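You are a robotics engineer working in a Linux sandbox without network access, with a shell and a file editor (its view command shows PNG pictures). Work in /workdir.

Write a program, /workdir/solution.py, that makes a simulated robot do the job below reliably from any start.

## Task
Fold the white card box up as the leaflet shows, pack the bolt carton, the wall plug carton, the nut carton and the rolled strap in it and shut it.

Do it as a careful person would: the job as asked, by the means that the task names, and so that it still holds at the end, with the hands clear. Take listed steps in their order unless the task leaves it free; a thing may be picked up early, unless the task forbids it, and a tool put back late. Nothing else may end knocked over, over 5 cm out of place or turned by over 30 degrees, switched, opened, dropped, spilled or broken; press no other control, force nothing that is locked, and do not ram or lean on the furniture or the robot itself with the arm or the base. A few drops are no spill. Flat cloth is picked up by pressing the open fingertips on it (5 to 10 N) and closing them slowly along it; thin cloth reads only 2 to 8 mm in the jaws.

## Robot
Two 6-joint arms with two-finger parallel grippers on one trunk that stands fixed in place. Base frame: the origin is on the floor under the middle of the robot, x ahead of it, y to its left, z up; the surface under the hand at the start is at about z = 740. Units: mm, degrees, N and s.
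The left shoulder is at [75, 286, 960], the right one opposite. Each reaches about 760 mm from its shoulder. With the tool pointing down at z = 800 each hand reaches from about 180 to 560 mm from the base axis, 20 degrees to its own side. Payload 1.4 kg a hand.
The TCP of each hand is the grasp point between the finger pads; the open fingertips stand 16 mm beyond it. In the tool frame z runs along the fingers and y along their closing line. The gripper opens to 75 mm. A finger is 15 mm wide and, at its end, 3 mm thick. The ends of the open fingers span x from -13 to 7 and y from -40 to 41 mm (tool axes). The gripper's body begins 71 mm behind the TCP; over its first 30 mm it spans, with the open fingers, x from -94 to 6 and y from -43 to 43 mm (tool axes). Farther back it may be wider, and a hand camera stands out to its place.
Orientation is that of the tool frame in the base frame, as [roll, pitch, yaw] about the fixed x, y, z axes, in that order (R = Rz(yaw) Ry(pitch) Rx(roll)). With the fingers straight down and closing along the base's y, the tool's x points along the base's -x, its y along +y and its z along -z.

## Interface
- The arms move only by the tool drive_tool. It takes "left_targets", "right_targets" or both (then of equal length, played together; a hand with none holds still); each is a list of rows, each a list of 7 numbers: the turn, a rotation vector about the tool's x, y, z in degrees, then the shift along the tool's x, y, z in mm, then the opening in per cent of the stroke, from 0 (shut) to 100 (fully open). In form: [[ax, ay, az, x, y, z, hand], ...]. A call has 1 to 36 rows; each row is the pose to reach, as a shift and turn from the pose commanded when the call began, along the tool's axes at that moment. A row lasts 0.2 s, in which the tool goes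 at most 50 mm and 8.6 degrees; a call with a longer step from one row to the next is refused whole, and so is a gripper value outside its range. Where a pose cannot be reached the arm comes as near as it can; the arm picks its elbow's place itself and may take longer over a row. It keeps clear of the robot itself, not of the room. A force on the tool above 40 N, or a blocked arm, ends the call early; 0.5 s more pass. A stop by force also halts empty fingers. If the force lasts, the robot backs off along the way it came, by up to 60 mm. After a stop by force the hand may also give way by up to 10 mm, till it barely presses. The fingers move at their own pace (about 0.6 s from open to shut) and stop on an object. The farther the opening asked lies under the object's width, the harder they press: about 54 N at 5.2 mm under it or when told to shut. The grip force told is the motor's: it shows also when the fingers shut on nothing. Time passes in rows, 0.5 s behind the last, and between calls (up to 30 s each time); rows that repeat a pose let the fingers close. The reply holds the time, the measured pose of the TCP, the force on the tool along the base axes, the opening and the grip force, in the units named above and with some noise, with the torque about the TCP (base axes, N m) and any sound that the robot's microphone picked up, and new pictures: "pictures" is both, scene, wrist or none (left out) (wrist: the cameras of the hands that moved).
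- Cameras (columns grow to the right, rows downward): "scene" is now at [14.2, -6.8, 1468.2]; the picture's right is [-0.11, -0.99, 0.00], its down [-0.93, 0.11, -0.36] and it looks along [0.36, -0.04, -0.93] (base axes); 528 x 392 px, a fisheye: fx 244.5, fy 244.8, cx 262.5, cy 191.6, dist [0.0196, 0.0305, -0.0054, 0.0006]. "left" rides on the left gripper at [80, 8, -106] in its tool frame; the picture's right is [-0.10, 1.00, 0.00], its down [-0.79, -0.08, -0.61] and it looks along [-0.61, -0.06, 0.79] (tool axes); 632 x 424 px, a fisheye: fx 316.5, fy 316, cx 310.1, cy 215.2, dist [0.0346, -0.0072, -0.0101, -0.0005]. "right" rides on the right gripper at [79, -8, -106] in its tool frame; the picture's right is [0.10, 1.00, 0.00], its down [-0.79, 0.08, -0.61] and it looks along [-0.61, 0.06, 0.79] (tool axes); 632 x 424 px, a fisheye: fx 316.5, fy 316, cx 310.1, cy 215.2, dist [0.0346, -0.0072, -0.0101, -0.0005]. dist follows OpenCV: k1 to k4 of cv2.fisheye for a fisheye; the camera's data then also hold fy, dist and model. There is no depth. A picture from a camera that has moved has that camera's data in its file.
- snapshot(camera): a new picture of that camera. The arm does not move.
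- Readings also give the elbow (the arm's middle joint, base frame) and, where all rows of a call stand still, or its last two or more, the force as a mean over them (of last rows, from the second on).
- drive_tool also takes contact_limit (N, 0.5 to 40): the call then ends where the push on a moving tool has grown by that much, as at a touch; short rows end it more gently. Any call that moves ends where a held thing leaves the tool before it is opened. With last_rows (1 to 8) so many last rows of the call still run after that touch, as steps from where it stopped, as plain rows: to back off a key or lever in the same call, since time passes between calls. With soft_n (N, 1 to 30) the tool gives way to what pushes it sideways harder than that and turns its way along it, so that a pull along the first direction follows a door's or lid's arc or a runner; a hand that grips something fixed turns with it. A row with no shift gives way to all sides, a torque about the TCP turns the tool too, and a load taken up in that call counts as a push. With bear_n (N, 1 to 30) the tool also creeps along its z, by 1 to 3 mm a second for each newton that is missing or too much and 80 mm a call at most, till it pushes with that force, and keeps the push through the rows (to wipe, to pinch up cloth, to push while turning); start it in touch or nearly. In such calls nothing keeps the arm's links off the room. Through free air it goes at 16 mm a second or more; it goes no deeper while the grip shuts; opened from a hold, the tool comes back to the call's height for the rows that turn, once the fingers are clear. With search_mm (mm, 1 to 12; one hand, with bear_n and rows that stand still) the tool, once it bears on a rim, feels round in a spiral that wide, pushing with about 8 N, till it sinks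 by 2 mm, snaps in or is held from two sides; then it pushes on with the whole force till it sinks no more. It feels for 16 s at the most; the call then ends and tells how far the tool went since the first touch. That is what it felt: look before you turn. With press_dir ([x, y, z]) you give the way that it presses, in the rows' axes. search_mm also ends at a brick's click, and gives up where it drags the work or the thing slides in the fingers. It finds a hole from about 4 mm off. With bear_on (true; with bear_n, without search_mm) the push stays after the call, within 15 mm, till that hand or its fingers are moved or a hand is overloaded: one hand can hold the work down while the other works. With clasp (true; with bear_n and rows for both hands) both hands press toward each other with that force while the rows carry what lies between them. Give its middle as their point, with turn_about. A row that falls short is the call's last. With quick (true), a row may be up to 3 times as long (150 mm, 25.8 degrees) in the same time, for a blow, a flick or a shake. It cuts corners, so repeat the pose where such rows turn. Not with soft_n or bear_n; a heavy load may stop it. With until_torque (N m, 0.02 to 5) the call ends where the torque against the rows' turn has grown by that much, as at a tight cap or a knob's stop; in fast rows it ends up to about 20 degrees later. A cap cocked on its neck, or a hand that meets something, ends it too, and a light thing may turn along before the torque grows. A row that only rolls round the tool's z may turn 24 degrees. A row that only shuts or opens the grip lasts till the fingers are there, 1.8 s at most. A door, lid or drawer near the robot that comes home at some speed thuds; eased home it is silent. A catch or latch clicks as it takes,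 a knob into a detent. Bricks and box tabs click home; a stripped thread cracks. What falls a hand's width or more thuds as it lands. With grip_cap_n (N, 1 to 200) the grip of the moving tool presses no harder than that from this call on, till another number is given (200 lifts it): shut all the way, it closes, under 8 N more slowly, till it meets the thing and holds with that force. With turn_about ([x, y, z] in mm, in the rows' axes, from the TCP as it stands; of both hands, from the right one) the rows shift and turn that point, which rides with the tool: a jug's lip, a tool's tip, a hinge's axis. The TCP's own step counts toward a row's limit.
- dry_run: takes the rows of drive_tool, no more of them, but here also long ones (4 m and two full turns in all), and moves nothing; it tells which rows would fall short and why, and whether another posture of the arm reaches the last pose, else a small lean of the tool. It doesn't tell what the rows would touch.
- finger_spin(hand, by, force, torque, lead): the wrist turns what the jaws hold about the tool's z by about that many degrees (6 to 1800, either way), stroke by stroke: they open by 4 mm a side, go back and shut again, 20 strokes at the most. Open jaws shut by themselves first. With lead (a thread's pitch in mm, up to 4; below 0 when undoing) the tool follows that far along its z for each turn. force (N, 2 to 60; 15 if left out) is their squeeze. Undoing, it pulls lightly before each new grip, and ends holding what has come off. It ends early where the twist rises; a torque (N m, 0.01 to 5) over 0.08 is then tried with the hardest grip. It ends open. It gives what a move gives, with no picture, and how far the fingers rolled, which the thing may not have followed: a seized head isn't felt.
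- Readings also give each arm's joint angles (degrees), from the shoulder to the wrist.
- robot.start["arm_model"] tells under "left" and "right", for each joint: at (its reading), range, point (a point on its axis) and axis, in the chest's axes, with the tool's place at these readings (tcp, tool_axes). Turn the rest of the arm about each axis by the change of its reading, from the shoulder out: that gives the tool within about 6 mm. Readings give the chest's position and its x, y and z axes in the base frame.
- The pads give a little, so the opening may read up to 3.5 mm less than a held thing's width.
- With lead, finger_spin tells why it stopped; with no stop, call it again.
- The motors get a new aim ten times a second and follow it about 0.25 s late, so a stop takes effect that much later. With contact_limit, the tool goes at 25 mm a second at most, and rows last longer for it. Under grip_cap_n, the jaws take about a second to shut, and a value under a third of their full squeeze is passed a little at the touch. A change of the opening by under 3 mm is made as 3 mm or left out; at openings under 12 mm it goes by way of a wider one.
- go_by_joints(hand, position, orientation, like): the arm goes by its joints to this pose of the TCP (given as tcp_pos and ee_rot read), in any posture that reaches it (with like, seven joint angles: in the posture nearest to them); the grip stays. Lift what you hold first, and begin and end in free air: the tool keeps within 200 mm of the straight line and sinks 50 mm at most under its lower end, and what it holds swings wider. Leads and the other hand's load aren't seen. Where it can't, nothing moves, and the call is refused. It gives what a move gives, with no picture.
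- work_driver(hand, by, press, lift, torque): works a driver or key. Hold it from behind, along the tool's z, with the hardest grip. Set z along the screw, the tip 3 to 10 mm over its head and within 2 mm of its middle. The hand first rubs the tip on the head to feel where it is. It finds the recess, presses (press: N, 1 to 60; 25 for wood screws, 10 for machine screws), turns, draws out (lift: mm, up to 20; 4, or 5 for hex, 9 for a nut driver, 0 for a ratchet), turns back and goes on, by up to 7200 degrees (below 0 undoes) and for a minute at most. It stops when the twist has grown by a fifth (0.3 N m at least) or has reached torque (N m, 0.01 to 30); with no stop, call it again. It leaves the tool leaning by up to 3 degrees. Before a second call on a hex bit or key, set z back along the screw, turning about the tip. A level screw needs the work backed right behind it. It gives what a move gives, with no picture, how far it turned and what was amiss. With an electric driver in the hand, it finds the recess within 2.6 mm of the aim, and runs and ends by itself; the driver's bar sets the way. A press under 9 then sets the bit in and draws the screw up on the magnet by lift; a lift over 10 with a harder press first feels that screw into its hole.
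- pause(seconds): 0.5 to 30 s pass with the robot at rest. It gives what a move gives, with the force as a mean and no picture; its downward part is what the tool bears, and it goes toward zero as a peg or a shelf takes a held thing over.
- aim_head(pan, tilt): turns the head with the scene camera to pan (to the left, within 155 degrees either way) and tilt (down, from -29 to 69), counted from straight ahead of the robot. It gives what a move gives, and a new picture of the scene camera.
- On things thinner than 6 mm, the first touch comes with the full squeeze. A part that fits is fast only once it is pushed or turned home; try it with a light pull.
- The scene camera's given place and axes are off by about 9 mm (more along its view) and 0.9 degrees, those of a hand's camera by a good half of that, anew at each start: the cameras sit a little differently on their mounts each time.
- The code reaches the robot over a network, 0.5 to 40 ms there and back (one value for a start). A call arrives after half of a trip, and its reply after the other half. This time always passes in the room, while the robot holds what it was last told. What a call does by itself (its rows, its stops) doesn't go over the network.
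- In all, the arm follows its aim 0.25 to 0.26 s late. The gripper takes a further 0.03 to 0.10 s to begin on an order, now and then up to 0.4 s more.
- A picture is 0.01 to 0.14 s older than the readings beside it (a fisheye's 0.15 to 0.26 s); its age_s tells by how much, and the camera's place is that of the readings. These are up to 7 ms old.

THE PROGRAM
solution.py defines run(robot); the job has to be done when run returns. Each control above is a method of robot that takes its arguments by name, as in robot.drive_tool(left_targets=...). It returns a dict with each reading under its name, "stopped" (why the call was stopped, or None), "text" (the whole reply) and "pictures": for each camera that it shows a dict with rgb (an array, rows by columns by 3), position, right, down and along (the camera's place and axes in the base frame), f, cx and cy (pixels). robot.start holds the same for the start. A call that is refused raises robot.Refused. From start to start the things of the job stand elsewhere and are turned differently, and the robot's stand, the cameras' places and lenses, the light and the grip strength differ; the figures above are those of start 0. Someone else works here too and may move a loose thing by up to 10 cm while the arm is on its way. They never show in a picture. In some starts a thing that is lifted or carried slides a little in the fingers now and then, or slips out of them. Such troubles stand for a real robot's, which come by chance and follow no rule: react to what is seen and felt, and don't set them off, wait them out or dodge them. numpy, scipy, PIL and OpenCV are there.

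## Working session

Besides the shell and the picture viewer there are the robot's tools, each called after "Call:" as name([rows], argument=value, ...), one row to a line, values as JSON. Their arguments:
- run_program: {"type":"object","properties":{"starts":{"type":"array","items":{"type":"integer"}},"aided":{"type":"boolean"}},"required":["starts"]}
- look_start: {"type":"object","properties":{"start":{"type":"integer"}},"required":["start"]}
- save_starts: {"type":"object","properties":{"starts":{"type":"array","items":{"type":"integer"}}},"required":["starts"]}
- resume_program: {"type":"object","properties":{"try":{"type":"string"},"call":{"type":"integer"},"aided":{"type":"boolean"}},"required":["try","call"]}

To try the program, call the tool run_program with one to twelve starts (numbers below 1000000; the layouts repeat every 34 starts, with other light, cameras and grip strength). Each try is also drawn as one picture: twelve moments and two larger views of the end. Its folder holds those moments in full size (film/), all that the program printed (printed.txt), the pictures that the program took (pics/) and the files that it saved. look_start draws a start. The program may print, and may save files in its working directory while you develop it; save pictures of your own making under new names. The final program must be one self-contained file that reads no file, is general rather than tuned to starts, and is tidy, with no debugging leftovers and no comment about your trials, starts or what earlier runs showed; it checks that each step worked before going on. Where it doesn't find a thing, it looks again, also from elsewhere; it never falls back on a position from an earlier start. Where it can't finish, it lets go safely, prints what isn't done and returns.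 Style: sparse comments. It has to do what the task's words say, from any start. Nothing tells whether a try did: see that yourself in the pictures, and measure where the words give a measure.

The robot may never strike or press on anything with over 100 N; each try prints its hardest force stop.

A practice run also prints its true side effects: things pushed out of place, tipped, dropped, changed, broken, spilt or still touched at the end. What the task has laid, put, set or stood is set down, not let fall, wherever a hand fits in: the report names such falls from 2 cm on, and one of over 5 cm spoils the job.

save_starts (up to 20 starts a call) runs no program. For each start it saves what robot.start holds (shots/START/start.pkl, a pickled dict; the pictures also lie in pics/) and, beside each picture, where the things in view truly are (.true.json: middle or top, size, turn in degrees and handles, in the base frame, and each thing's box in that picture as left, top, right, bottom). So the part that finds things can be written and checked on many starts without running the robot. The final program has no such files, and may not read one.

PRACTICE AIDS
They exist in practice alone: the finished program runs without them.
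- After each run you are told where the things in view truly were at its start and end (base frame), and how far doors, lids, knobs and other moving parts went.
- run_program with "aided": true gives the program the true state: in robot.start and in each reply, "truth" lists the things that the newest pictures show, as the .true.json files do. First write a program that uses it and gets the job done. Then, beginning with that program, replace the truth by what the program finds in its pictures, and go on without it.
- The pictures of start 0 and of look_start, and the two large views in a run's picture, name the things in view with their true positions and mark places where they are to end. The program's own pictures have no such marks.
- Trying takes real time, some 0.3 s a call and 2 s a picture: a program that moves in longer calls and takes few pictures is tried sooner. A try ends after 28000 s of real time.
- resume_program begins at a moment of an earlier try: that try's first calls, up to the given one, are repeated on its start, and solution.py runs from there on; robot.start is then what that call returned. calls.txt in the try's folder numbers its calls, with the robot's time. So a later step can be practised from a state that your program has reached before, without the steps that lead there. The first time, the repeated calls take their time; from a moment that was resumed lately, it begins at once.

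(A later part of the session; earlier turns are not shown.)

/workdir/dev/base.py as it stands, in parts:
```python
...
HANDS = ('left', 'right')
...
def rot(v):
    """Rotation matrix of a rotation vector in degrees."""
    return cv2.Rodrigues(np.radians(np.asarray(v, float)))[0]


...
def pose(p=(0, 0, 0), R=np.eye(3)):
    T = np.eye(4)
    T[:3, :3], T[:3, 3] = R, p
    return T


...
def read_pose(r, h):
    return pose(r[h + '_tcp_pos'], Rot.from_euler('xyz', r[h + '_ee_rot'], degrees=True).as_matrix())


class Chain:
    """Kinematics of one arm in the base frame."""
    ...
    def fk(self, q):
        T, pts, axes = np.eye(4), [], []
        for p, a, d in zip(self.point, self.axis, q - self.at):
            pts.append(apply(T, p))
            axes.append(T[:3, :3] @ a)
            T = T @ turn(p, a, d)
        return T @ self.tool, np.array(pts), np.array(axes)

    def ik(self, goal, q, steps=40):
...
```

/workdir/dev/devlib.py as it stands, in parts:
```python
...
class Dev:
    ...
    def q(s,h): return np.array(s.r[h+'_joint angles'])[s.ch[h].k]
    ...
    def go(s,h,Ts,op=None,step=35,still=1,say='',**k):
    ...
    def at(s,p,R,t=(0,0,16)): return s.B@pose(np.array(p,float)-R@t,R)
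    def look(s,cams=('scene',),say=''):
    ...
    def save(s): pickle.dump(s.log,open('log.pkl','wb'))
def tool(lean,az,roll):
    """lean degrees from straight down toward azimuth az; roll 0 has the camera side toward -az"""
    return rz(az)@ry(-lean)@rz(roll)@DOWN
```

```bash
cd /workdir; head -30 runs/009_start0/printed.txt
```

```text
3 r above tip [ 30.  -51.3  16.4] want [ 30. -50.  15.] F [-0.8  0.2  1.8] 
4 r hold tip [ 30.3 -51.4   7.9] want [ 30. -50.   6.] F [ 0.9 -0.7  1.1] 
5 r hold tip [ 30.1 -50.8   6. ] want [ 30. -50.   3.] F [ 0.1 -1.2  3.9] 
6 r hold tip [ 30.8 -50.5   5.3] want [ 30. -50.  -0.] F [-1.1 -2.8  7.8] 
7 r hold tip [ 32.  -49.5   4.6] want [ 30. -50.  -3.] F [-3.9 -3.9 12.2] 
8 r hold tip [ 32.8 -48.    4.1] want [ 30. -50.  -6.] F [-3.9 -4.3 14.5] 
  ik short left 20.4 [ 46.1  -4.2 169.1 -16.8 115.5 118. ]
  ik short left 14.0 [ 43.9  23.6 169.4 -45.8 114.3 118. ]
9 l above tip [-163.7   49.1    3.7] want [-160.   45.    8.] F [-0.2  0.   2.1] 
  ik short left 14.0 [ 43.9  26.2 169.3 -48.3 114.3 118. ]
10 l down tip [-162.8   49.1    0. ] want [-160.   45.    3.] F [0.2 0.8 1.4] 
  ik short left 14.0 [ 43.9  27.8 169.1 -49.7 114.3 118. ]
11 l down tip [-163.    48.5   -3.1] want [-160.   45.    0.] F [-0.2 -0.2  1.2] 
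  ik short left 14.0 [ 43.9  28.8 169.1 -50.7 114.3 118. ]
12 l down tip [-162.9   49.    -5.2] want [-160.   45.   -2.] F [-0.4  0.7  2.2] 
   look  [456.0, 78.0, 741.0] -4.0 0 {}
  ik short left 11.7 [ 43.1  28.8 168.4 -50.4 113.8 118. ]
14 l push tip [-156.1   47.1   -3.9] want [-156.   45.   -2.] F [-0.7  0.   1.7] 
  ik short left 9.4 [ 42.2  28.9 167.8 -50.1 113.4 118. ]
15 l push tip [-154.8   47.1   -5. ] want [-152.   45.   -2.] F [-3.   0.   2.7] 
  ik short left 7.2 [ 41.5  28.9 167.1 -49.7 113.  118. ]
16 l push tip [-154.5   48.    -6.8] want [-148.   45.   -2.] F [-6.8  1.4  4.5] 
  ik short left 5.1 [ 40.7  28.9 166.5 -49.4 112.5 118. ]
17 l push tip [-154.3   47.5   -9.3] want [-144.   45.   -2.] F [-7.6  3.9  6.7] 
   look  [456.0, 78.0, 741.0] -4.0 0 {}
  ik short left 4.8 [ 40.6  26.2 166.6 -46.8 112.5 118. ]
  ik short left 4.7 [ 40.6  25.2 166.6 -45.8 112.5 118. ]
  ik short left 4.5 [ 40.5  23.8 166.6 -44.5 112.4 118. ]
  ik short left 4.1 [ 40.3  22.2 166.5 -42.8 112.3 118. ]
  ik short left 3.5 [ 40.1  20.6 166.4 -41.1 112.2 118. ]
```

```bash
cd /workdir; cat > dev/exp2.py <<'E'
def run(robot):
    d=Dev(robot)
    Rh=tool(0,-10,0)
    d.go('left',d.at([20,50,100],Rh),op=0)
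    d.go('left',d.at([20,50,15],Rh))
    for z in (3,-6): d.go('left',d.at([20,50,z],Rh),say='hold')
    R=tool(30,0,-90)
    d.go('right',[d.at([-170,-200,150],tool(30,20,-45)),d.at([-170,-50,60],R),d.at([-162,-50,8],R)],op=0,say='above')
    d.go('right',d.at([-162,-50,-4],R),say='down')
    for u in (-154,-150): d.go('right',d.at([u,-50,-4],R),say='push')
    d.look(('left','right'))
    def arc(a,r=46): return d.at([-101.5-r*np.cos(np.radians(a)),-50,1.5+r*np.sin(np.radians(a))],tool(30+max(0,a-60)*0.4,0,-90))
    d.go('right',[arc(a) for a in (3,6,10,15,20)],say='20'); d.look(('right',))
    prev=20
    for top in (50,90,120):
        d.go('right',[arc(a) for a in range(prev,top+1,10)],say=str(top)); d.look(('left','right'))
        prev=max(10,top-70)
        d.go('right',[arc(a) for a in range(top,prev-1,-10)],say='back'); d.look(('right',))
    robot.pause(seconds=10); d.look(('right',),'10s')
    robot.pause(seconds=30); d.look(('right',),'40s')
    d.save()
E
cat dev/base.py dev/devlib.py dev/exp2.py > solution.py
cat > dev/fake.py <<'E'
"""Kinematic stand-in for the robot, to check reach offline."""
import sys,pickle,numpy as np
sys.path.insert(0,'/workdir')
import solution as S
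from scipy.spatial.transform import Rotation as Rot
class Fake:
    class Refused(Exception): pass
    def __init__(s,n=0):
        s.start=pickle.load(open(f'/workdir/shots/{n}/start.pkl','rb')); s.r=dict(s.start); s.r['text']=''
        s.ch={h:S.Chain(s.start,h) for h in S.HANDS}; s.q={h:s.ch[h].at for h in S.HANDS}; s.cmd={h:S.read_pose(s.r,h) for h in S.HANDS}
        s.r['truth']=[dict(name='white card box',centre=[452,74,741],yaw=-4,tilt=0)]
    def drive_tool(s,**k):
        for h in S.HANDS:
            rows=k.get(h+'_targets')
            if not rows: continue
            assert len(rows)<=36,len(rows)
            A=s.cmd[h]
            for w in rows:
                T=A@S.pose(w[3:6],S.rot(w[:3])); s.q[h],e=s.ch[h].ik(T,s.q[h])
            s.cmd[h]=T; s.r=dict(s.r)
            s.r[h+'_tcp_pos']=T[:3,3]; s.r[h+'_ee_rot']=Rot.from_matrix(T[:3,:3]).as_euler('xyz',degrees=True); s.r[h+'_joint angles']=np.insert(s.q[h],2,0)
        return s.r
    def __getattr__(s,n): return lambda **k:s.r
if __name__=='__main__':
    S.Dev.save=lambda s:None
    S.run(Fake())
E
python3 dev/fake.py | grep -v look | head -30
```

```text
3 l hold tip [20. 50.  3.] want [20. 50.  3.] F [-0.4  0.7  0.2] 
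4 l hold tip [20. 50. -6.] want [20. 50. -6.] F [-0.4  0.7  0.2] 
  ik short right 122.0 [ 66.1  21.8 125.   22.1 118.  118. ]
  ik short right 117.7 [ 64.8  31.4 126.7  10.2 117.8 118. ]
5 r above tip [-181.8  -68.    -3.5] want [-162.  -50.    8.] F [-0.4 -0.4 -0.3] 
  ik short right 117.7 [ 64.8  33.7 126.9   7.7 117.8 118. ]
6 r down tip [-181.8  -68.   -15.5] want [-162.  -50.   -4.] F [-0.4 -0.4 -0.3] 
  ik short right 113.5 [ 63.6  34.1 126.2   7.3 117.5 118. ]
7 r push tip [-173.4  -66.8  -15.3] want [-154.  -50.   -4.] F [-0.4 -0.4 -0.3] 
  ik short right 111.4 [ 63.   34.3 125.8   7.2 117.4 118. ]
8 r push tip [-169.2  -66.3  -15.2] want [-150.  -50.   -4.] F [-0.4 -0.4 -0.3] 
  ik short right 110.1 [ 62.6  32.9 125.5   8.7 117.3 118. ]
  ik short right 110.0 [ 62.6  32.5 125.5   9.1 117.3 118. ]
  ik short right 109.8 [ 62.5  31.9 125.4   9.8 117.3 118. ]
  ik short right 109.4 [ 62.4  31.2 125.2  10.6 117.3 118. ]
  ik short right 108.7 [ 62.2  30.6 125.   11.3 117.2 118. ]
11 r 20 tip [-163.7  -65.5    6.2] want [-144.7  -50.    17.2] F [-0.4 -0.4 -0.3] 
  ik short right 108.7 [ 62.2  30.6 125.   11.3 117.2 118. ]
  ik short right 107.0 [ 61.7  29.5 124.4  12.7 117.1 118. ]
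  ik short right 104.7 [ 61.   28.6 123.8  13.9 117.  118. ]
  ik short right 101.9 [ 60.2  28.  123.   14.9 116.8 118. ]
13 r 50 tip [-149.3  -63.8   26.2] want [-131.1  -50.    36.7] F [-0.4 -0.4 -0.3] 
  ik short right 101.9 [ 60.2  28.  123.   14.9 116.8 118. ]
  ik short right 104.7 [ 61.   28.6 123.8  13.9 117.  118. ]
  ik short right 107.0 [ 61.7  29.5 124.4  12.7 117.1 118. ]
  ik short right 108.7 [ 62.2  30.6 125.   11.3 117.2 118. ]
  ik short right 109.8 [ 62.5  31.9 125.4   9.8 117.3 118. ]
16 r back tip [-165.9  -65.8   -1.6] want [-146.8  -50.     9.5] F [-0.4 -0.4 -0.3] 
  ik short right 109.8 [ 62.5  31.9 125.4   9.8 117.3 118. ]
  ik short right 108.7 [ 62.2  30.6 125.   11.3 117.2 118. ]
```

```bash
cd /workdir; sed -i 's/,-90)/,90)/g; s/tool(30,20,-45)/tool(30,20,45)/' dev/exp2.py; cat dev/base.py dev/devlib.py dev/exp2.py > solution.py; python3 dev/fake.py | grep short | head
```

```text
(no output)
```

Call:
run_program(starts=[0], aided=true)

```text
start 0: the program ran to its end; ended at 69 s after 31 calls; force stops 0; side effects: fittings box is still touched; picture: runs/010_start0/film.png
truly, at the start (base frame, mm): white card box middle [452.0, 74.0, 741.0], turned -4.0 degrees; bolt carton middle [624.0, -226.0, 763.0], turned -79.0 degrees; white card box inside top [453.0, 76.0, 743.0], turned -4.0 degrees; wall plug carton middle [557.0, -260.0, 763.0], turned -79.0 degrees; nut carton middle [476.0, -225.0, 763.0], turned -79.0 degrees; rolled strap middle [431.0, -311.0, 763.0], turned -79.0 degrees; white card box left side middle [325.0, 84.0, 741.0], turned to 0.0 degrees (shut 90.0, open 0.0); white card box left front ear middle [318.0, -19.0, 741.0], turned to -0.0 degrees (shut 90.0, open 0.0); white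 card box left back ear middle [332.0, 186.0, 741.0], turned to 0.0 degrees (shut 90.0, open 0.0); wax tin middle [420.0, -415.0, 761.0], turned -90.0 degrees; white card box inner wall middle [441.0, -88.0, 741.0], turned to -0.0 degrees (shut 90.0, open 0.0); fittings board middle [522.0, -247.0, 746.0], turned -79.0 degrees; white card box wall top middle [443.0, -58.0, 741.0], turned to -0.0 degrees (shut 90.0, open 0.0); white card box front wall middle [445.0, -29.0, 741.0], turned to -0.0 degrees (shut 90.0, open 0.0); wax pad middle [380.0, -488.0, 750.0], turned -90.0 degrees; white card box back wall middle [460.0, 178.0, 741.0], turned to -0.0 degrees (shut 90.0, open 0.0)
truly, at the end (base frame, mm): white card box middle [455.0, 72.0, 741.0], turned -3.0 degrees; bolt carton middle [624.0, -226.0, 763.0], turned -79.0 degrees; white card box inside top [455.0, 74.0, 743.0], turned -3.0 degrees; wall plug carton middle [557.0, -260.0, 763.0], turned -79.0 degrees; nut carton middle [476.0, -225.0, 763.0], turned -79.0 degrees; rolled strap middle [431.0, -311.0, 763.0], turned -79.0 degrees; white card box back wall middle [460.0, 176.0, 741.0], turned to 0.0 degrees (shut 90.0, open 0.0); white card box left side middle [327.0, 78.0, 745.0], turned to 7.8 degrees (shut 90.0, open 0.0); white card box left front ear middle [322.0, -24.0, 745.0], turned to -0.0 degrees (shut 90.0, open 0.0); white card box right side middle [583.0, 66.0, 742.0], turned to 0.0 degrees (shut 90.0, open 0.0); white card box right back ear middle [587.0, 169.0, 742.0], turned to 0.8 degrees (shut 90.0, open 0.0); white card box front wall middle [450.0, -31.0, 741.0], turned to -0.0 degrees (shut 90.0, open 0.0); white card box left back ear middle [332.0, 181.0, 745.0], turned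 to 0.0 degrees (shut 90.0, open 0.0); white card box lid middle [464.0, 273.0, 741.0], turned to -0.0 degrees (shut 90.0, open 0.0); white card box wall top middle [449.0, -61.0, 742.0], turned to -0.0 degrees (shut 90.0, open 0.0); white card box right front ear middle [578.0, -36.0, 742.0], turned to -0.0 degrees (shut 90.0, open 0.0)
truly, parts that move: white card box left side turns from 90 (shut) to 0 (open) degrees: 0 at the start, 0 to 28.8 on the way, 7.8 at the end; white card box left front ear turns from 90 (shut) to 0 (open) degrees: -0 at the start, -0 to -0 on the way, -0 at the end; white card box left back ear turns from 90 (shut) to 0 (open) degrees: 0 at the start, 0 to 0 on the way, 0 at the end; white card box inner wall turns from 90 (shut) to 0 (open) degrees: -0 at the start, -0 to -0 on the way, -0 at the end; white card box wall top turns from 90 (shut) to 0 (open) degrees: -0 at the start, -0 to -0 on the way, -0 at the end; white card box front wall turns from 90 (shut) to 0 (open) degrees: -0 at the start, -0 to -0 on the way, -0 at the end; white card box back wall turns from 90 (shut) to 0 (open) degrees: -0 at the start, -0 to 0.8 on the way, 0 at the end; white card box right side turns from 90 (shut) to 0 (open) degrees: 0 at the start, 0 to 0 on the way, 0 at the end
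3 l hold tip [18.5 50.7  6.7] want [20. 50.  3.] F [-2.1  1.5  1.7] 
4 l hold tip [18.4 50.9  1.1] want [20. 50. -6.] F [-2.4  1.8  7.1] 
5 r above tip [-163.8  -50.8    9.5] want [-162.  -50.    8.] F [-1.  -0.3  0.8] 
6 r down tip [-163.5  -51.    -1.7] want [-162.  -50.   -4.] F [-0.8  0.4  1.5] 
7 r push tip [-155.5  -51.6   -2.3] want [-154.  -50.   -4.] F [-1.4 -1.9  1.5] 
8 r push tip [-152.6  -51.7   -2.7] want [-150.  -50.   -4.] F [-2.4 -1.9  0.2] 
   look  [452.0, 74.0, 741.0] -4.0 0 {}
11 r 20 tip [-151.2  -51.6   10. ] want [-144.7  -50.    17.2] F [-0.8 -0.3 -4.2] 
   look  [453.0, 74.0, 742.0] -4.0 0 {'left side': 11.5}
13 r 50 tip [-142.9  -55.4   27.2] want [-131.1  -50.    36.7] F [-3.4 -0.1 -4.6] 
   look  [455.0, 73.0, 743.0] -3.0 1 {'left side': 28.8, 'back wall': 0.8, 'right back ear': 0.9}
16 r back tip [-147.7  -50.7   11.7] want [-146.8  -50.     9.5] F [ 0.9 -0.2  1.4] 
   look  [455.0, 72.0, 741.0] -3.0 0 {'left side': 7.8, 'right back ear': 0.9}
18 r 90 tip [-103.3  -50.9   46.8] want [-101.5  -50.    47.5] F [ 0.  -2.4  0.5] 
   look  [455.0, 72.0, 741.0] -3.0 0 {'left side': 7.8, 'right back ear': 0.9}
21 r back tip [-143.1  -52.2   19.6] want [-144.7  -50.    17.2] F [ 0.9 -0.1  2.2] 
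   look  [455.0, 72.0, 741.0] -3.0 0 {'left side': 7.8, 'right back ear': 0.9}
23 r 120 tip [-80.2 -49.4  40.9] want [-78.5 -50.   41.3] F [-0.3 -0.4  0.9] 
   look  [455.0, 72.0, 741.0] -3.0 0 {'left side': 7.8, 'right back ear': 0.9}
26 r back tip [-129.   -49.4   37.2] want [-131.1  -50.    36.7] F [ 0.4  0.7 -0.8] 
   look  [455.0, 72.0, 741.0] -3.0 0 {'left side': 7.8, 'right back ear': 0.9}
   look 10s [455.0, 72.0, 741.0] -3.0 0 {'left side': 7.8, 'right back ear': 0.9}
   look 40s [455.0, 72.0, 741.0] -3.0 0 {'left side': 7.8, 'right back ear': 0.8}
```

```bash
cd /workdir; cat > dev/show.py <<'E'
import sys,glob,cv2,numpy as np
run=glob.glob(f'/workdir/runs/{sys.argv[1]}*')[0]
sc=float(sys.argv[2]); names=sys.argv[3:]
fs=[f for n in names for f in sorted(glob.glob(f'{run}/pics/{n}*.png'))]
ims=[]
for f in fs:
    im=cv2.imread(f)
    if 'scene' not in f: im=im[::-1,::-1]
    else: im=cv2.resize(im[40:304,66:462],(632,424),interpolation=cv2.INTER_CUBIC)
    im=cv2.resize(im,None,fx=sc,fy=sc,interpolation=cv2.INTER_AREA); cv2.putText(im,f.split('/')[-1][:-4],(3,14),0,0.5,(0,0,255),1); ims.append(im)
w=max(1,int(1600/ims[0].shape[1])); w=min(w,len(ims))
while len(ims)%w: ims.append(ims[0]*0)
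cv2.imwrite('/workdir/pics/m.png',np.vstack([np.hstack(ims[i:i+w]) for i in range(0,len(ims),w)]))
E
ls runs/010_start0/pics | grep png | tr '\n' ' '; python3 dev/show.py 010 0.8 00[1-6]
```

```text
000_left.png 000_right.png 000_scene.png 011_left.png 012_right.png 014_right.png 017_left.png 018_right.png 020_right.png 022_left.png 023_right.png 026_right.png 028_left.png 029_right.png 032_right.png 035_right.png 038_right.png Traceback (most recent call last):
  File "/workdir/dev/show.py", line 11, in <module>
    w=max(1,int(1600/ims[0].shape[1])); w=min(w,len(ims))
                     ~~~^^^
IndexError: list index out of range
```

View /workdir/pics/m.png

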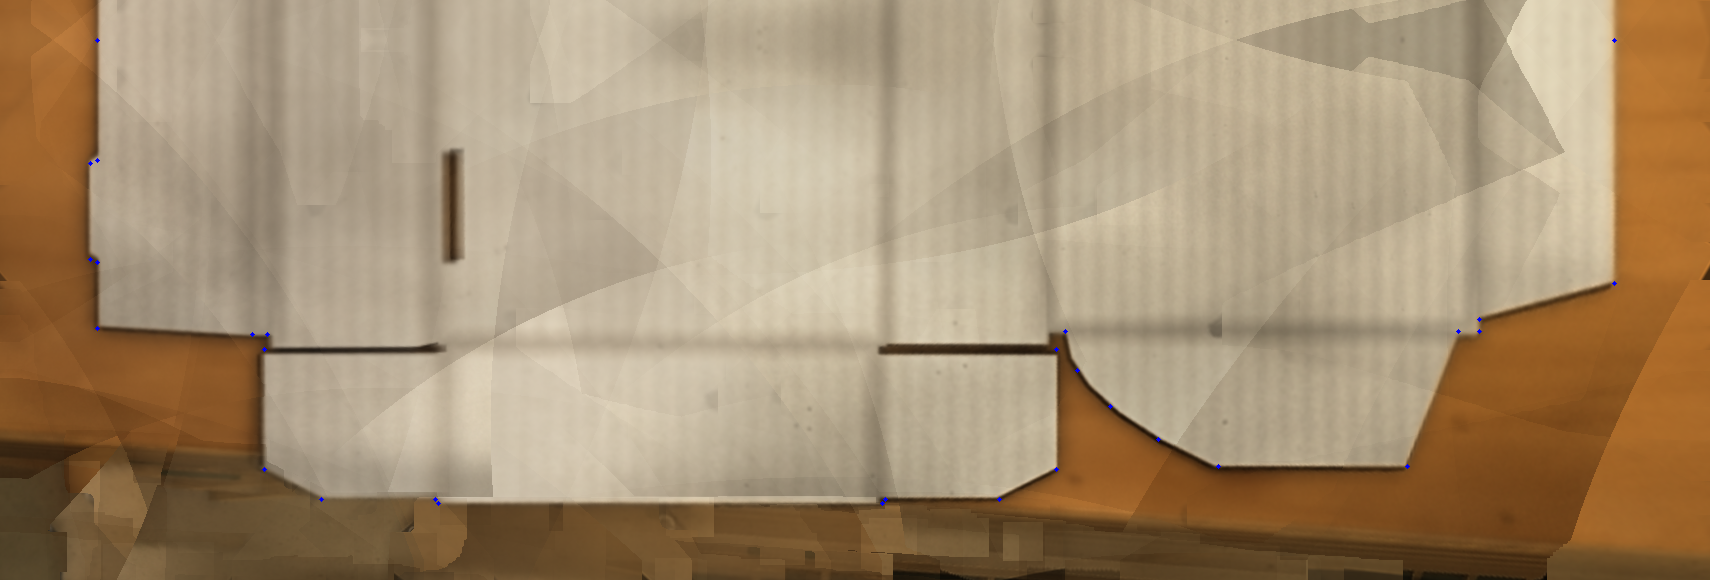

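```bash
cd /workdir; python3 dev/show.py 010 0.8 011 012 017 018 020 022
```

```text
(no output)
```

View /workdir/pics/m.png

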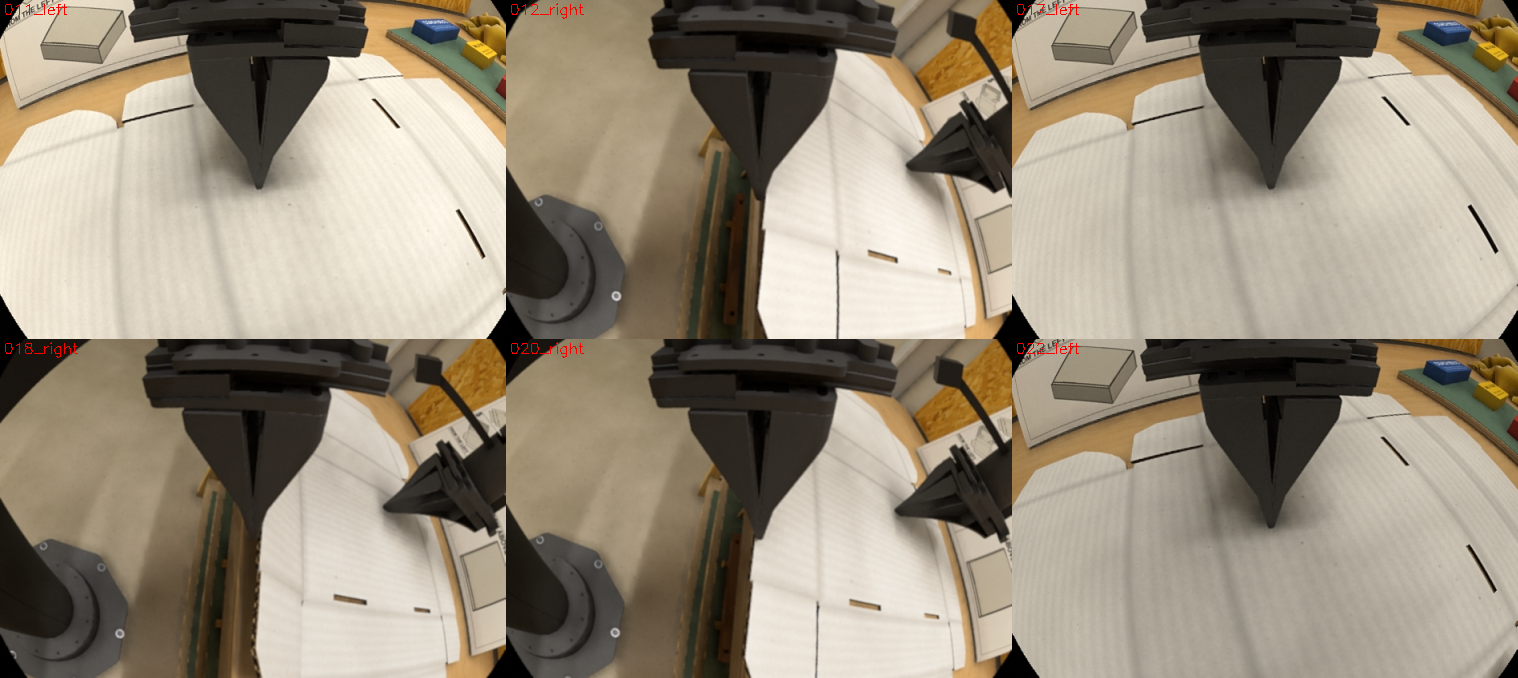

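```bash
cd /workdir; cat > dev/exp2.py <<'E'
def run(robot):
    d=Dev(robot)
    Rh=tool(0,-0,0)
    d.go('left',d.at([-10,20,100],Rh),op=100)
    d.go('left',d.at([-10,20,15],Rh))
    for z in (3,-10): d.go('left',d.at([-10,20,z],Rh),say='hold')
    R=tool(35,0,90); V=-10
    d.go('right',[d.at([-170,-200,150],tool(30,20,45)),d.at([-170,V,60],R),d.at([-162,V,8],R)],op=0,say='above')
    d.go('right',d.at([-162,V,-4],R),say='down')
    for u in (-154,-150): d.go('right',d.at([u,V,-4],R),say='push')
    def arc(a,r): return d.at([-101.5-r*np.cos(np.radians(a)),V,1.5+r*np.sin(np.radians(a))],tool(35+max(0,a-60)*0.3,0,90))
    d.go('right',[arc(a,47) for a in (3,6,10,15,20,30,40)],say='40'); d.look(('right',))
    d.go('right',[arc(45,42),arc(50,38),arc(55,35)],say='55'); d.look(('right',))
    d.go('right',[arc(a,35) for a in (40,30,20,10)],say='back'); d.look(('right',))
    prev=10
    for top in (90,110,130,150):
        d.go('right',[arc(a,38) for a in range(prev,top+1,10)],say=str(top),still=3); d.look(('right','left'))
        prev=max(10,top-80)
        d.go('right',[arc(a,38) for a in range(top,prev-1,-10)],say='back',still=3); d.look(('right',))
    robot.pause(seconds=30); d.look(('right',),'30s')
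    d.save()
E
cat dev/base.py dev/devlib.py dev/exp2.py > solution.py; python3 dev/fake.py | grep short | head
```

```text
(no output)
```

Call:
run_program(starts=[0], aided=true)

```text
start 0: the program ran to its end; ended at 73 s after 36 calls; force stops 0; side effects: fittings box is still touched; picture: runs/011_start0/film.png
truly, at the start (base frame, mm): white card box middle [452.0, 74.0, 741.0], turned -4.0 degrees; bolt carton middle [624.0, -226.0, 763.0], turned -79.0 degrees; white card box inside top [453.0, 76.0, 743.0], turned -4.0 degrees; wall plug carton middle [557.0, -260.0, 763.0], turned -79.0 degrees; nut carton middle [476.0, -225.0, 763.0], turned -79.0 degrees; rolled strap middle [431.0, -311.0, 763.0], turned -79.0 degrees; white card box left side middle [325.0, 84.0, 741.0], turned to 0.0 degrees (shut 90.0, open 0.0); white card box left front ear middle [318.0, -19.0, 741.0], turned to -0.0 degrees (shut 90.0, open 0.0); white card box left back ear middle [332.0, 186.0, 741.0], turned to 0.0 degrees (shut 90.0, open 0.0); wax tin middle [420.0, -415.0, 761.0], turned -90.0 degrees; white card box inner wall middle [441.0, -88.0, 741.0], turned to -0.0 degrees (shut 90.0, open 0.0); fittings board middle [522.0, -247.0, 746.0], turned -79.0 degrees; white card box wall top middle [443.0, -58.0, 741.0], turned to -0.0 degrees (shut 90.0, open 0.0); white card box front wall middle [445.0, -29.0, 741.0], turned to -0.0 degrees (shut 90.0, open 0.0); wax pad middle [380.0, -488.0, 750.0], turned -90.0 degrees; white card box back wall middle [460.0, 178.0, 741.0], turned to -0.0 degrees (shut 90.0, open 0.0)
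truly, at the end (base frame, mm): white card box middle [468.0, 73.0, 741.0], turned -3.0 degrees; bolt carton middle [624.0, -226.0, 763.0], turned -79.0 degrees; white card box inside top [468.0, 74.0, 743.0], turned -3.0 degrees; wall plug carton middle [557.0, -260.0, 763.0], turned -79.0 degrees; nut carton middle [476.0, -225.0, 763.0], turned -79.0 degrees; rolled strap middle [431.0, -311.0, 763.0], turned -79.0 degrees; white card box left side middle [341.0, 79.0, 747.0], turned to 11.0 degrees (shut 90.0, open 0.0); white card box back wall middle [473.0, 176.0, 741.0], turned to 0.1 degrees (shut 90.0, open 0.0); white card box left front ear middle [336.0, -24.0, 747.0], turned to -0.0 degrees (shut 90.0, open 0.0); white card box left back ear middle [346.0, 181.0, 747.0], turned to 0.0 degrees (shut 90.0, open 0.0); white card box front wall middle [463.0, -31.0, 742.0], turned to 0.0 degrees (shut 90.0, open 0.0); white card box right side middle [596.0, 67.0, 742.0], turned to 0.3 degrees (shut 90.0, open 0.0); white card box wall top middle [462.0, -60.0, 742.0], turned to -0.0 degrees (shut 90.0, open 0.0); white card box right back ear middle [601.0, 169.0, 742.0], turned to 0.2 degrees (shut 90.0, open 0.0); white card box inner wall middle [461.0, -90.0, 742.0], turned to -0.0 degrees (shut 90.0, open 0.0); white card box right front ear middle [591.0, -36.0, 742.0], turned to -0.0 degrees (shut 90.0, open 0.0)
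truly, parts that move: white card box left side turns from 90 (shut) to 0 (open) degrees: 0 at the start, 0 to 25.2 on the way, 11 at the end; white card box left front ear turns from 90 (shut) to 0 (open) degrees: -0 at the start, -0 to -0 on the way, -0 at the end; white card box left back ear turns from 90 (shut) to 0 (open) degrees: 0 at the start, 0 to 0 on the way, 0 at the end; white card box inner wall turns from 90 (shut) to 0 (open) degrees: -0 at the start, -0 to -0 on the way, -0 at the end; white card box wall top turns from 90 (shut) to 0 (open) degrees: -0 at the start, -0 to -0 on the way, -0 at the end; white card box front wall turns from 90 (shut) to 0 (open) degrees: -0 at the start, -0 to -0 on the way, 0 at the end; white card box back wall turns from 90 (shut) to 0 (open) degrees: -0 at the start, -0 to 0.1 on the way, 0.1 at the end; white card box right side turns from 90 (shut) to 0 (open) degrees: 0 at the start, 0 to 0.3 on the way, 0.3 at the end
3 l hold tip [-10.5  20.9   6.6] want [-10.  20.   3.] F [ 0.  -0.4  1.1] 
4 l hold tip [-11.1  20.3   0.5] want [-10.  20. -10.] F [ 3.1  0.9 14.8] 
5 r above tip [-163.4  -11.3    9.7] want [-162.  -10.    8.] F [-0.5  0.6  1. ] 
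6 r down tip [-162.8  -11.5   -1.3] want [-162.  -10.   -4.] F [-0.2 -0.3  0.5] 
7 r push tip [-155.6  -11.9   -2.1] want [-154.  -10.   -4.] F [-1.2 -2.1  1.4] 
8 r push tip [-152.   -11.2   -2.6] want [-150.  -10.   -4.] F [-2.3 -2.6  0.6] 
9 r 40 tip [-147.   -10.7   21.2] want [-137.5  -10.    31.7] F [-3.2  0.1 -4. ] 
   look  [452.0, 74.0, 741.0] -4.0 0 {'left side': 24.3}
11 r 55 tip [-143.6  -12.3   19.4] want [-121.6  -10.    30.2] F [-10.7  -0.6   1. ] 
   look  [455.0, 74.0, 741.0] -4.0 0 {'left side': 23.2}
13 r back tip [-148.9  -12.3    3.5] want [-136.   -10.     7.6] F [-5.7  0.2  1.4] 
   look  [455.0, 74.0, 741.0] -4.0 0 {'left side': 6.8}
15 r 90 tip [-128.2  -16.    21. ] want [-101.5  -10.    39.5] F [-10.9   2.    1.5] 
   look  [469.0, 73.0, 741.0] -3.0 0 {'left side': 25.2}
18 r back tip [-139.9  -10.1    9.3] want [-138.9  -10.     8.1] F [ 0.2 -1.1  0.5] 
   look  [469.0, 73.0, 741.0] -3.0 0 {'left side': 10.8}
20 r 110 tip [-90.3  -9.   37.3] want [-88.5 -10.   37.2] F [0.  0.2 0.8] 
   look  [469.0, 73.0, 741.0] -3.0 0 {'left side': 11.0}
23 r back tip [-133.2  -10.8   24.2] want [-134.4  -10.    20.5] F [ 0.3 -0.8  0.6] 
   look  [469.0, 73.0, 741.0] -3.0 0 {'left side': 11.0}
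25 r 130 tip [-78.2 -10.5  31.1] want [-77.1 -10.   30.6] F [-0.2 -0.3  0.5] 
   look  [469.0, 73.0, 741.0] -3.0 0 {'left side': 11.0}
28 r back tip [-124.2   -7.9   30.9] want [-125.9  -10.    30.6] F [0.9 2.1 0.1] 
   look  [469.0, 73.0, 741.0] -3.0 0 {'left side': 11.0}
30 r 150 tip [-69.6  -8.8  19.8] want [-68.6 -10.   20.5] F [ 0.1 -0.3  0.8] 
   look  [469.0, 73.0, 741.0] -3.0 0 {'left side': 11.0}
33 r back tip [-113.8  -11.1   35.6] want [-114.5  -10.    37.2] F [ 1.   0.4 -0.6] 
   look  [469.0, 73.0, 741.0] -3.0 0 {'left side': 11.0}
   look 30s [468.0, 73.0, 741.0] -3.0 0 {'left side': 11.0}
```

```bash
cd /workdir; python3 - <<'E'
s=open('dev/exp2.py').read()
i=s.index("    d.go('right',[arc(a,47)")
s=s[:i]+'''    d.go('right',[arc(a,47) for a in (3,6,10,15,20,30,40,50,60,70,80)],say='80'); d.look(('right',))
    prev=80
    for top in (110,130,150,165):
        d.go('right',[arc(a,44) for a in range(prev,top+1,5)],say=str(top),still=3); d.look(('right',))
        prev=top-75
        d.go('right',[arc(a,44) for a in range(top,prev-1,-15)],say='back',still=3); d.look(('right',))
    robot.pause(seconds=30); d.look(('right',),'30s')
    d.save()
'''
open('dev/exp2.py','w').write(s)
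E
cat dev/base.py dev/devlib.py dev/exp2.py > solution.py; python3 dev/fake.py | grep short | head
```

```text
(no output)
```

Call:
run_program(starts=[0], aided=true)

```text
start 0: the program ran to its end; ended at 73 s after 28 calls; force stops 0; side effects: fittings box is still touched; fittings box left side is still touched; picture: runs/012_start0/film.png
truly, at the start (base frame, mm): white card box middle [452.0, 74.0, 741.0], turned -4.0 degrees; bolt carton middle [624.0, -226.0, 763.0], turned -79.0 degrees; white card box inside top [453.0, 76.0, 743.0], turned -4.0 degrees; wall plug carton middle [557.0, -260.0, 763.0], turned -79.0 degrees; nut carton middle [476.0, -225.0, 763.0], turned -79.0 degrees; rolled strap middle [431.0, -311.0, 763.0], turned -79.0 degrees; white card box left side middle [325.0, 84.0, 741.0], turned to 0.0 degrees (shut 90.0, open 0.0); white card box left front ear middle [318.0, -19.0, 741.0], turned to -0.0 degrees (shut 90.0, open 0.0); white card box left back ear middle [332.0, 186.0, 741.0], turned to 0.0 degrees (shut 90.0, open 0.0); wax tin middle [420.0, -415.0, 761.0], turned -90.0 degrees; white card box inner wall middle [441.0, -88.0, 741.0], turned to -0.0 degrees (shut 90.0, open 0.0); fittings board middle [522.0, -247.0, 746.0], turned -79.0 degrees; white card box wall top middle [443.0, -58.0, 741.0], turned to -0.0 degrees (shut 90.0, open 0.0); white card box front wall middle [445.0, -29.0, 741.0], turned to -0.0 degrees (shut 90.0, open 0.0); wax pad middle [380.0, -488.0, 750.0], turned -90.0 degrees; white card box back wall middle [460.0, 178.0, 741.0], turned to -0.0 degrees (shut 90.0, open 0.0)
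truly, at the end (base frame, mm): white card box middle [459.0, 73.0, 741.0], turned -4.0 degrees; bolt carton middle [624.0, -226.0, 763.0], turned -79.0 degrees; white card box inside top [459.0, 75.0, 743.0], turned -4.0 degrees; wall plug carton middle [557.0, -260.0, 763.0], turned -79.0 degrees; nut carton middle [476.0, -225.0, 763.0], turned -79.0 degrees; rolled strap middle [431.0, -311.0, 763.0], turned -79.0 degrees; white card box left side middle [356.0, 80.0, 768.0], turned to 85.3 degrees (shut 90.0, open 0.0); white card box back wall middle [466.0, 177.0, 742.0], turned to 0.1 degrees (shut 90.0, open 0.0); white card box left front ear middle [347.0, -22.0, 768.0], turned to -5.4 degrees (shut 90.0, open 0.0); white card box left back ear middle [360.0, 182.0, 768.0], turned to -5.4 degrees (shut 90.0, open 0.0); white card box front wall middle [453.0, -30.0, 742.0], turned to 0.4 degrees (shut 90.0, open 0.0); white card box right side middle [587.0, 65.0, 742.0], turned to 0.1 degrees (shut 90.0, open 0.0); white card box wall top middle [451.0, -59.0, 742.0], turned to -0.0 degrees (shut 90.0, open 0.0); white card box right back ear middle [594.0, 168.0, 742.0], turned to 0.1 degrees (shut 90.0, open 0.0); white card box inner wall middle [449.0, -89.0, 742.0], turned to -0.0 degrees (shut 90.0, open 0.0); white card box right front ear middle [581.0, -37.0, 742.0], turned to -0.0 degrees (shut 90.0, open 0.0)
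truly, parts that move: white card box left side turns from 90 (shut) to 0 (open) degrees: 0 at the start, 0 to 143.5 on the way, 85.3 at the end; white card box left front ear turns from 90 (shut) to 0 (open) degrees: -0 at the start, -19.4 to -0 on the way, -5.4 at the end; white card box left back ear turns from 90 (shut) to 0 (open) degrees: 0 at the start, -19.4 to 0 on the way, -5.4 at the end; white card box inner wall turns from 90 (shut) to 0 (open) degrees: -0 at the start, -0 to -0 on the way, -0 at the end; white card box wall top turns from 90 (shut) to 0 (open) degrees: -0 at the start, -0 to -0 on the way, -0 at the end; white card box front wall turns from 90 (shut) to 0 (open) degrees: -0 at the start, -0 to 0.4 on the way, 0.4 at the end; white card box back wall turns from 90 (shut) to 0 (open) degrees: -0 at the start, -0 to 0.1 on the way, 0.1 at the end; white card box right side turns from 90 (shut) to 0 (open) degrees: 0 at the start, 0 to 0.1 on the way, 0.1 at the end
3 l hold tip [-10.5  20.8   7.1] want [-10.  20.   3.] F [-0.3 -0.3  1.3] 
4 l hold tip [-11.2  20.2   0.4] want [-10.  20. -10.] F [ 0.   2.3 13.3] 
5 r above tip [-163.4  -11.5    9.6] want [-162.  -10.    8.] F [ 0.5 -1.6  1.1] 
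6 r down tip [-163.3  -11.2   -1.9] want [-162.  -10.   -4.] F [ 0.5 -0.3  1.2] 
7 r push tip [-155.9  -11.7   -2.3] want [-154.  -10.   -4.] F [ 0.3 -2.4  0.9] 
8 r push tip [-152.1  -11.3   -2.9] want [-150.  -10.   -4.] F [-1.3 -3.8  0.8] 
9 r 80 tip [-126.8  -12.7   38. ] want [-109.7  -10.    47.8] F [-6.1  1.3  0.8] 
   look  [455.0, 74.0, 741.0] -4.0 0 {'left side': 52.2}
11 r 110 tip [-95.4 -11.2  37.8] want [-86.5 -10.   42.8] F [-4.7  0.8  2.1] 
   look  [455.0, 74.0, 741.0] -4.0 0 {'left side': 94.2}
13 r back tip [-136.1   -8.    30.5] want [-137.5  -10.    26.7] F [-0.7 -0.2  0.4] 
   look  [455.0, 74.0, 741.0] -4.0 0 {'left side': 47.2}
15 r 130 tip [-79.4 -10.5  32.3] want [-73.2 -10.   35.2] F [-5.1  0.3  1.2] 
   look  [455.0, 74.0, 741.0] -4.0 0 {'left side': 122.1}
17 r back tip [-125.2  -11.9   37.5] want [-126.7  -10.    37.5] F [ 0.3 -0.5 -0.2] 
   look  [455.0, 74.0, 741.0] -4.0 0 {'left side': 62.6}
19 r 150 tip [-69.2 -11.5  26.2] want [-63.4 -10.   23.5] F [-10.3  -1.1   5.3] 
   look  [456.0, 74.0, 741.0] -4.0 0 {'left side': 139.9, 'left front ear': -10.6, 'left back ear': -10.6}
21 r back tip [-111.7  -11.1   42.9] want [-112.9  -10.    44. ] F [ 1.   0.3 -2. ] 
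   look  [456.0, 74.0, 741.0] -4.0 0 {'left side': 74.4}
23 r 165 tip [-64.4 -13.   23.8] want [-59.  -10.   12.9] F [-11.6  -0.4   6.8] 
   look  [460.0, 74.0, 741.0] -4.0 0 {'left side': 143.5, 'left front ear': -19.4, 'left back ear': -19.4}
25 r back tip [-100.4   -9.8   43.8] want [-101.5  -10.    45.5] F [ 0.1  0.  -0.4] 
   look  [460.0, 74.0, 741.0] -4.0 0 {'left side': 85.6, 'left front ear': -5.4, 'left back ear': -5.4}
   look 30s [459.0, 73.0, 741.0] -4.0 0 {'left side': 85.3, 'left front ear': -5.4, 'left back ear': -5.4}
```

```bash
cd /workdir; python3 - <<'E'
s=open('dev/exp2.py').read()
i=s.index("    prev=80")
s=s[:i]+'''    import os; print(os.getcwd(),os.path.exists('/workdir/dev/base.py'))
    prev=80
    for top,wait in ((130,0),(130,0),(130,3),(130,10),(130,30),(130,30),(130,0),(142,20)):
        d.go('right',[arc(a,44) for a in range(prev,top+1,4)],still=3)
        if wait: robot.pause(seconds=wait)
        d.look(('right',),f'top {top} {wait}')
        prev=top-84
        d.go('right',[arc(a,44) for a in range(top,prev-1,-14)],still=3); d.look(('right',),str(d.r['clock']))
    robot.pause(seconds=30); d.look(('right',),'30s')
    d.save()
'''
s=s.replace(",say='hold'","").replace(",say='above'","").replace(",say='down'","").replace(",say='push'","")
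open('dev/exp2.py','w').write(s)
E
cat dev/base.py dev/devlib.py dev/exp2.py > solution.py; python3 dev/fake.py | grep short | head
```

```text
(no output)
```

Call:
run_program(starts=[0], aided=true)

```text
start 0: the program ran to its end; ended at 205 s after 49 calls; force stops 0; side effects: fittings box is still touched; picture: runs/013_start0/film.png
truly, at the start (base frame, mm): white card box middle [452.0, 74.0, 741.0], turned -4.0 degrees; bolt carton middle [624.0, -226.0, 763.0], turned -79.0 degrees; white card box inside top [453.0, 76.0, 743.0], turned -4.0 degrees; wall plug carton middle [557.0, -260.0, 763.0], turned -79.0 degrees; nut carton middle [476.0, -225.0, 763.0], turned -79.0 degrees; rolled strap middle [431.0, -311.0, 763.0], turned -79.0 degrees; white card box left side middle [325.0, 84.0, 741.0], turned to 0.0 degrees (shut 90.0, open 0.0); white card box left front ear middle [318.0, -19.0, 741.0], turned to -0.0 degrees (shut 90.0, open 0.0); white card box left back ear middle [332.0, 186.0, 741.0], turned to 0.0 degrees (shut 90.0, open 0.0); wax tin middle [420.0, -415.0, 761.0], turned -90.0 degrees; white card box inner wall middle [441.0, -88.0, 741.0], turned to -0.0 degrees (shut 90.0, open 0.0); fittings board middle [522.0, -247.0, 746.0], turned -79.0 degrees; white card box wall top middle [443.0, -58.0, 741.0], turned to -0.0 degrees (shut 90.0, open 0.0); white card box front wall middle [445.0, -29.0, 741.0], turned to -0.0 degrees (shut 90.0, open 0.0); wax pad middle [380.0, -488.0, 750.0], turned -90.0 degrees; white card box back wall middle [460.0, 178.0, 741.0], turned to -0.0 degrees (shut 90.0, open 0.0)
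truly, at the end (base frame, mm): white card box middle [455.0, 74.0, 741.0], turned -4.0 degrees; bolt carton middle [624.0, -226.0, 763.0], turned -79.0 degrees; white card box inside top [456.0, 75.0, 743.0], turned -4.0 degrees; wall plug carton middle [557.0, -260.0, 763.0], turned -79.0 degrees; nut carton middle [476.0, -225.0, 763.0], turned -79.0 degrees; rolled strap middle [431.0, -311.0, 763.0], turned -79.0 degrees; white card box left side middle [350.0, 81.0, 768.0], turned to 81.2 degrees (shut 90.0, open 0.0); white card box back wall middle [462.0, 177.0, 741.0], turned to 0.1 degrees (shut 90.0, open 0.0); white card box left front ear middle [343.0, -21.0, 768.0], turned to -1.0 degrees (shut 90.0, open 0.0); white card box left back ear middle [357.0, 183.0, 768.0], turned to -1.0 degrees (shut 90.0, open 0.0); white card box front wall middle [448.0, -29.0, 742.0], turned to -0.0 degrees (shut 90.0, open 0.0); white card box right side middle [583.0, 65.0, 742.0], turned to 0.1 degrees (shut 90.0, open 0.0); white card box wall top middle [446.0, -59.0, 742.0], turned to -0.0 degrees (shut 90.0, open 0.0); white card box right back ear middle [590.0, 167.0, 742.0], turned to 0.1 degrees (shut 90.0, open 0.0); white card box inner wall middle [444.0, -88.0, 742.0], turned to -0.0 degrees (shut 90.0, open 0.0); white card box right front ear middle [576.0, -37.0, 742.0], turned to -0.0 degrees (shut 90.0, open 0.0)
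truly, parts that move: white card box left side turns from 90 (shut) to 0 (open) degrees: 0 at the start, 0 to 136.6 on the way, 81.2 at the end; white card box left front ear turns from 90 (shut) to 0 (open) degrees: -0 at the start, -4.1 to -0 on the way, -1 at the end; white card box left back ear turns from 90 (shut) to 0 (open) degrees: 0 at the start, -4.1 to 0 on the way, -1 at the end; white card box inner wall turns from 90 (shut) to 0 (open) degrees: -0 at the start, -0 to -0 on the way, -0 at the end; white card box wall top turns from 90 (shut) to 0 (open) degrees: -0 at the start, -0 to -0 on the way, -0 at the end; white card box front wall turns from 90 (shut) to 0 (open) degrees: -0 at the start, -0 to -0 on the way, -0 at the end; white card box back wall turns from 90 (shut) to 0 (open) degrees: -0 at the start, -0 to 0.1 on the way, 0.1 at the end; white card box right side turns from 90 (shut) to 0 (open) degrees: 0 at the start, 0 to 0.1 on the way, 0.1 at the end
9 r 80 tip [-126.8  -12.7   38. ] want [-109.7  -10.    47.8] F [-6.1  1.3  0.8] 
   look  [455.0, 74.0, 741.0] -4.0 0 {'left side': 52.2}
/workdir/runs/013_start0 True
   look top 130 0 [455.0, 74.0, 741.0] -4.0 0 {'left side': 120.6}
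   look 21.9 [455.0, 74.0, 741.0] -4.0 0 {'left side': 61.6}
   look top 130 0 [455.0, 74.0, 741.0] -4.0 0 {'left side': 122.6}
   look 30.0 [455.0, 74.0, 741.0] -4.0 0 {'left side': 66.3}
   look top 130 3 [455.0, 74.0, 741.0] -4.0 0 {'left side': 123.0}
   look 41.6 [455.0, 74.0, 741.0] -4.0 0 {'left side': 71.4}
   look top 130 10 [455.0, 74.0, 741.0] -4.0 0 {'left side': 123.7}
   look 60.3 [455.0, 74.0, 741.0] -4.0 0 {'left side': 73.0}
   look top 130 30 [455.0, 74.0, 741.0] -4.0 0 {'left side': 124.9}
   look 98.9 [455.0, 74.0, 741.0] -4.0 0 {'left side': 73.9}
   look top 130 30 [455.0, 74.0, 741.0] -4.0 0 {'left side': 124.9}
   look 137.5 [455.0, 74.0, 741.0] -4.0 0 {'left side': 73.9}
   look top 130 0 [455.0, 74.0, 741.0] -4.0 0 {'left side': 122.2}
   look 145.6 [455.0, 74.0, 741.0] -4.0 0 {'left side': 73.9}
   look top 142 20 [456.0, 74.0, 741.0] -4.0 0 {'left side': 136.6, 'left front ear': -4.1, 'left back ear': -4.1}
   look 174.8 [456.0, 74.0, 741.0] -4.0 0 {'left side': 81.3, 'left front ear': -1.0, 'left back ear': -1.0}
   look 30s [455.0, 74.0, 741.0] -4.0 0 {'left side': 81.2, 'left front ear': -1.0, 'left back ear': -1.0}
```

```bash
cd /workdir; cat > dev/t_k.py <<'E'
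import sys,pickle; sys.path.insert(0,'dev')
from base import *
np.set_printoptions(suppress=True,linewidth=170,precision=2)
X=[];Y=[]
for run in ('009','010','011','012','013'):
  L=pickle.load(open(f'runs/{run}_start0/log.pkl','rb'))
  chs={h:Chain(L[0]['r'],h) for h in HANDS}
  for l in L:
    h=l['h']
    if h in HANDS and 'reach' not in l['r']['text']:
        ch=chs[h]
        q=np.array(l['r'][h+'_joint angles'])[ch.k]
        qm,_=ch.ik(read_pose(l['r'],h),q); qc,_=ch.ik(l['cmd'],q)
        T,p,a=ch.fk(qm); F=np.array(l['r'][h+'_wrist_force']); M=np.array(l['r'][h+'_wrist_torque'])
        tau=-(np.cross(a,(T[:3,3]-p)/1000)@F+a@M)
        X.append(tau);Y.append(qc-qm)
X=np.array(X);Y=np.array(Y)
for j in range(6):
    k=np.polyfit(X[:,j],Y[:,j],1); print(j,'deg/Nm',k,'kp',np.degrees(1/k[0]).round(1),'resid',np.std(Y[:,j]-np.polyval(k,X[:,j])).round(2),'range',X[:,j].min().round(2),X[:,j].max().round(2))
E
python3 dev/t_k.py
```

```text
0 deg/Nm [0.19 0.09] kp 296.8 resid 0.27 range -4.53 1.06
1 deg/Nm [0.16 0.24] kp 366.7 resid 0.3 range -2.0 6.73
2 deg/Nm [ 0.18 -0.06] kp 318.2 resid 0.29 range -2.79 3.72
3 deg/Nm [ 0.55 -0.63] kp 103.6 resid 0.98 range -1.15 0.65
4 deg/Nm [3.66 0.35] kp 15.6 resid 0.79 range -0.71 1.4
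5 deg/Nm [ 5.73 -0.19] kp 10.0 resid 0.5 range -0.4 0.09
```

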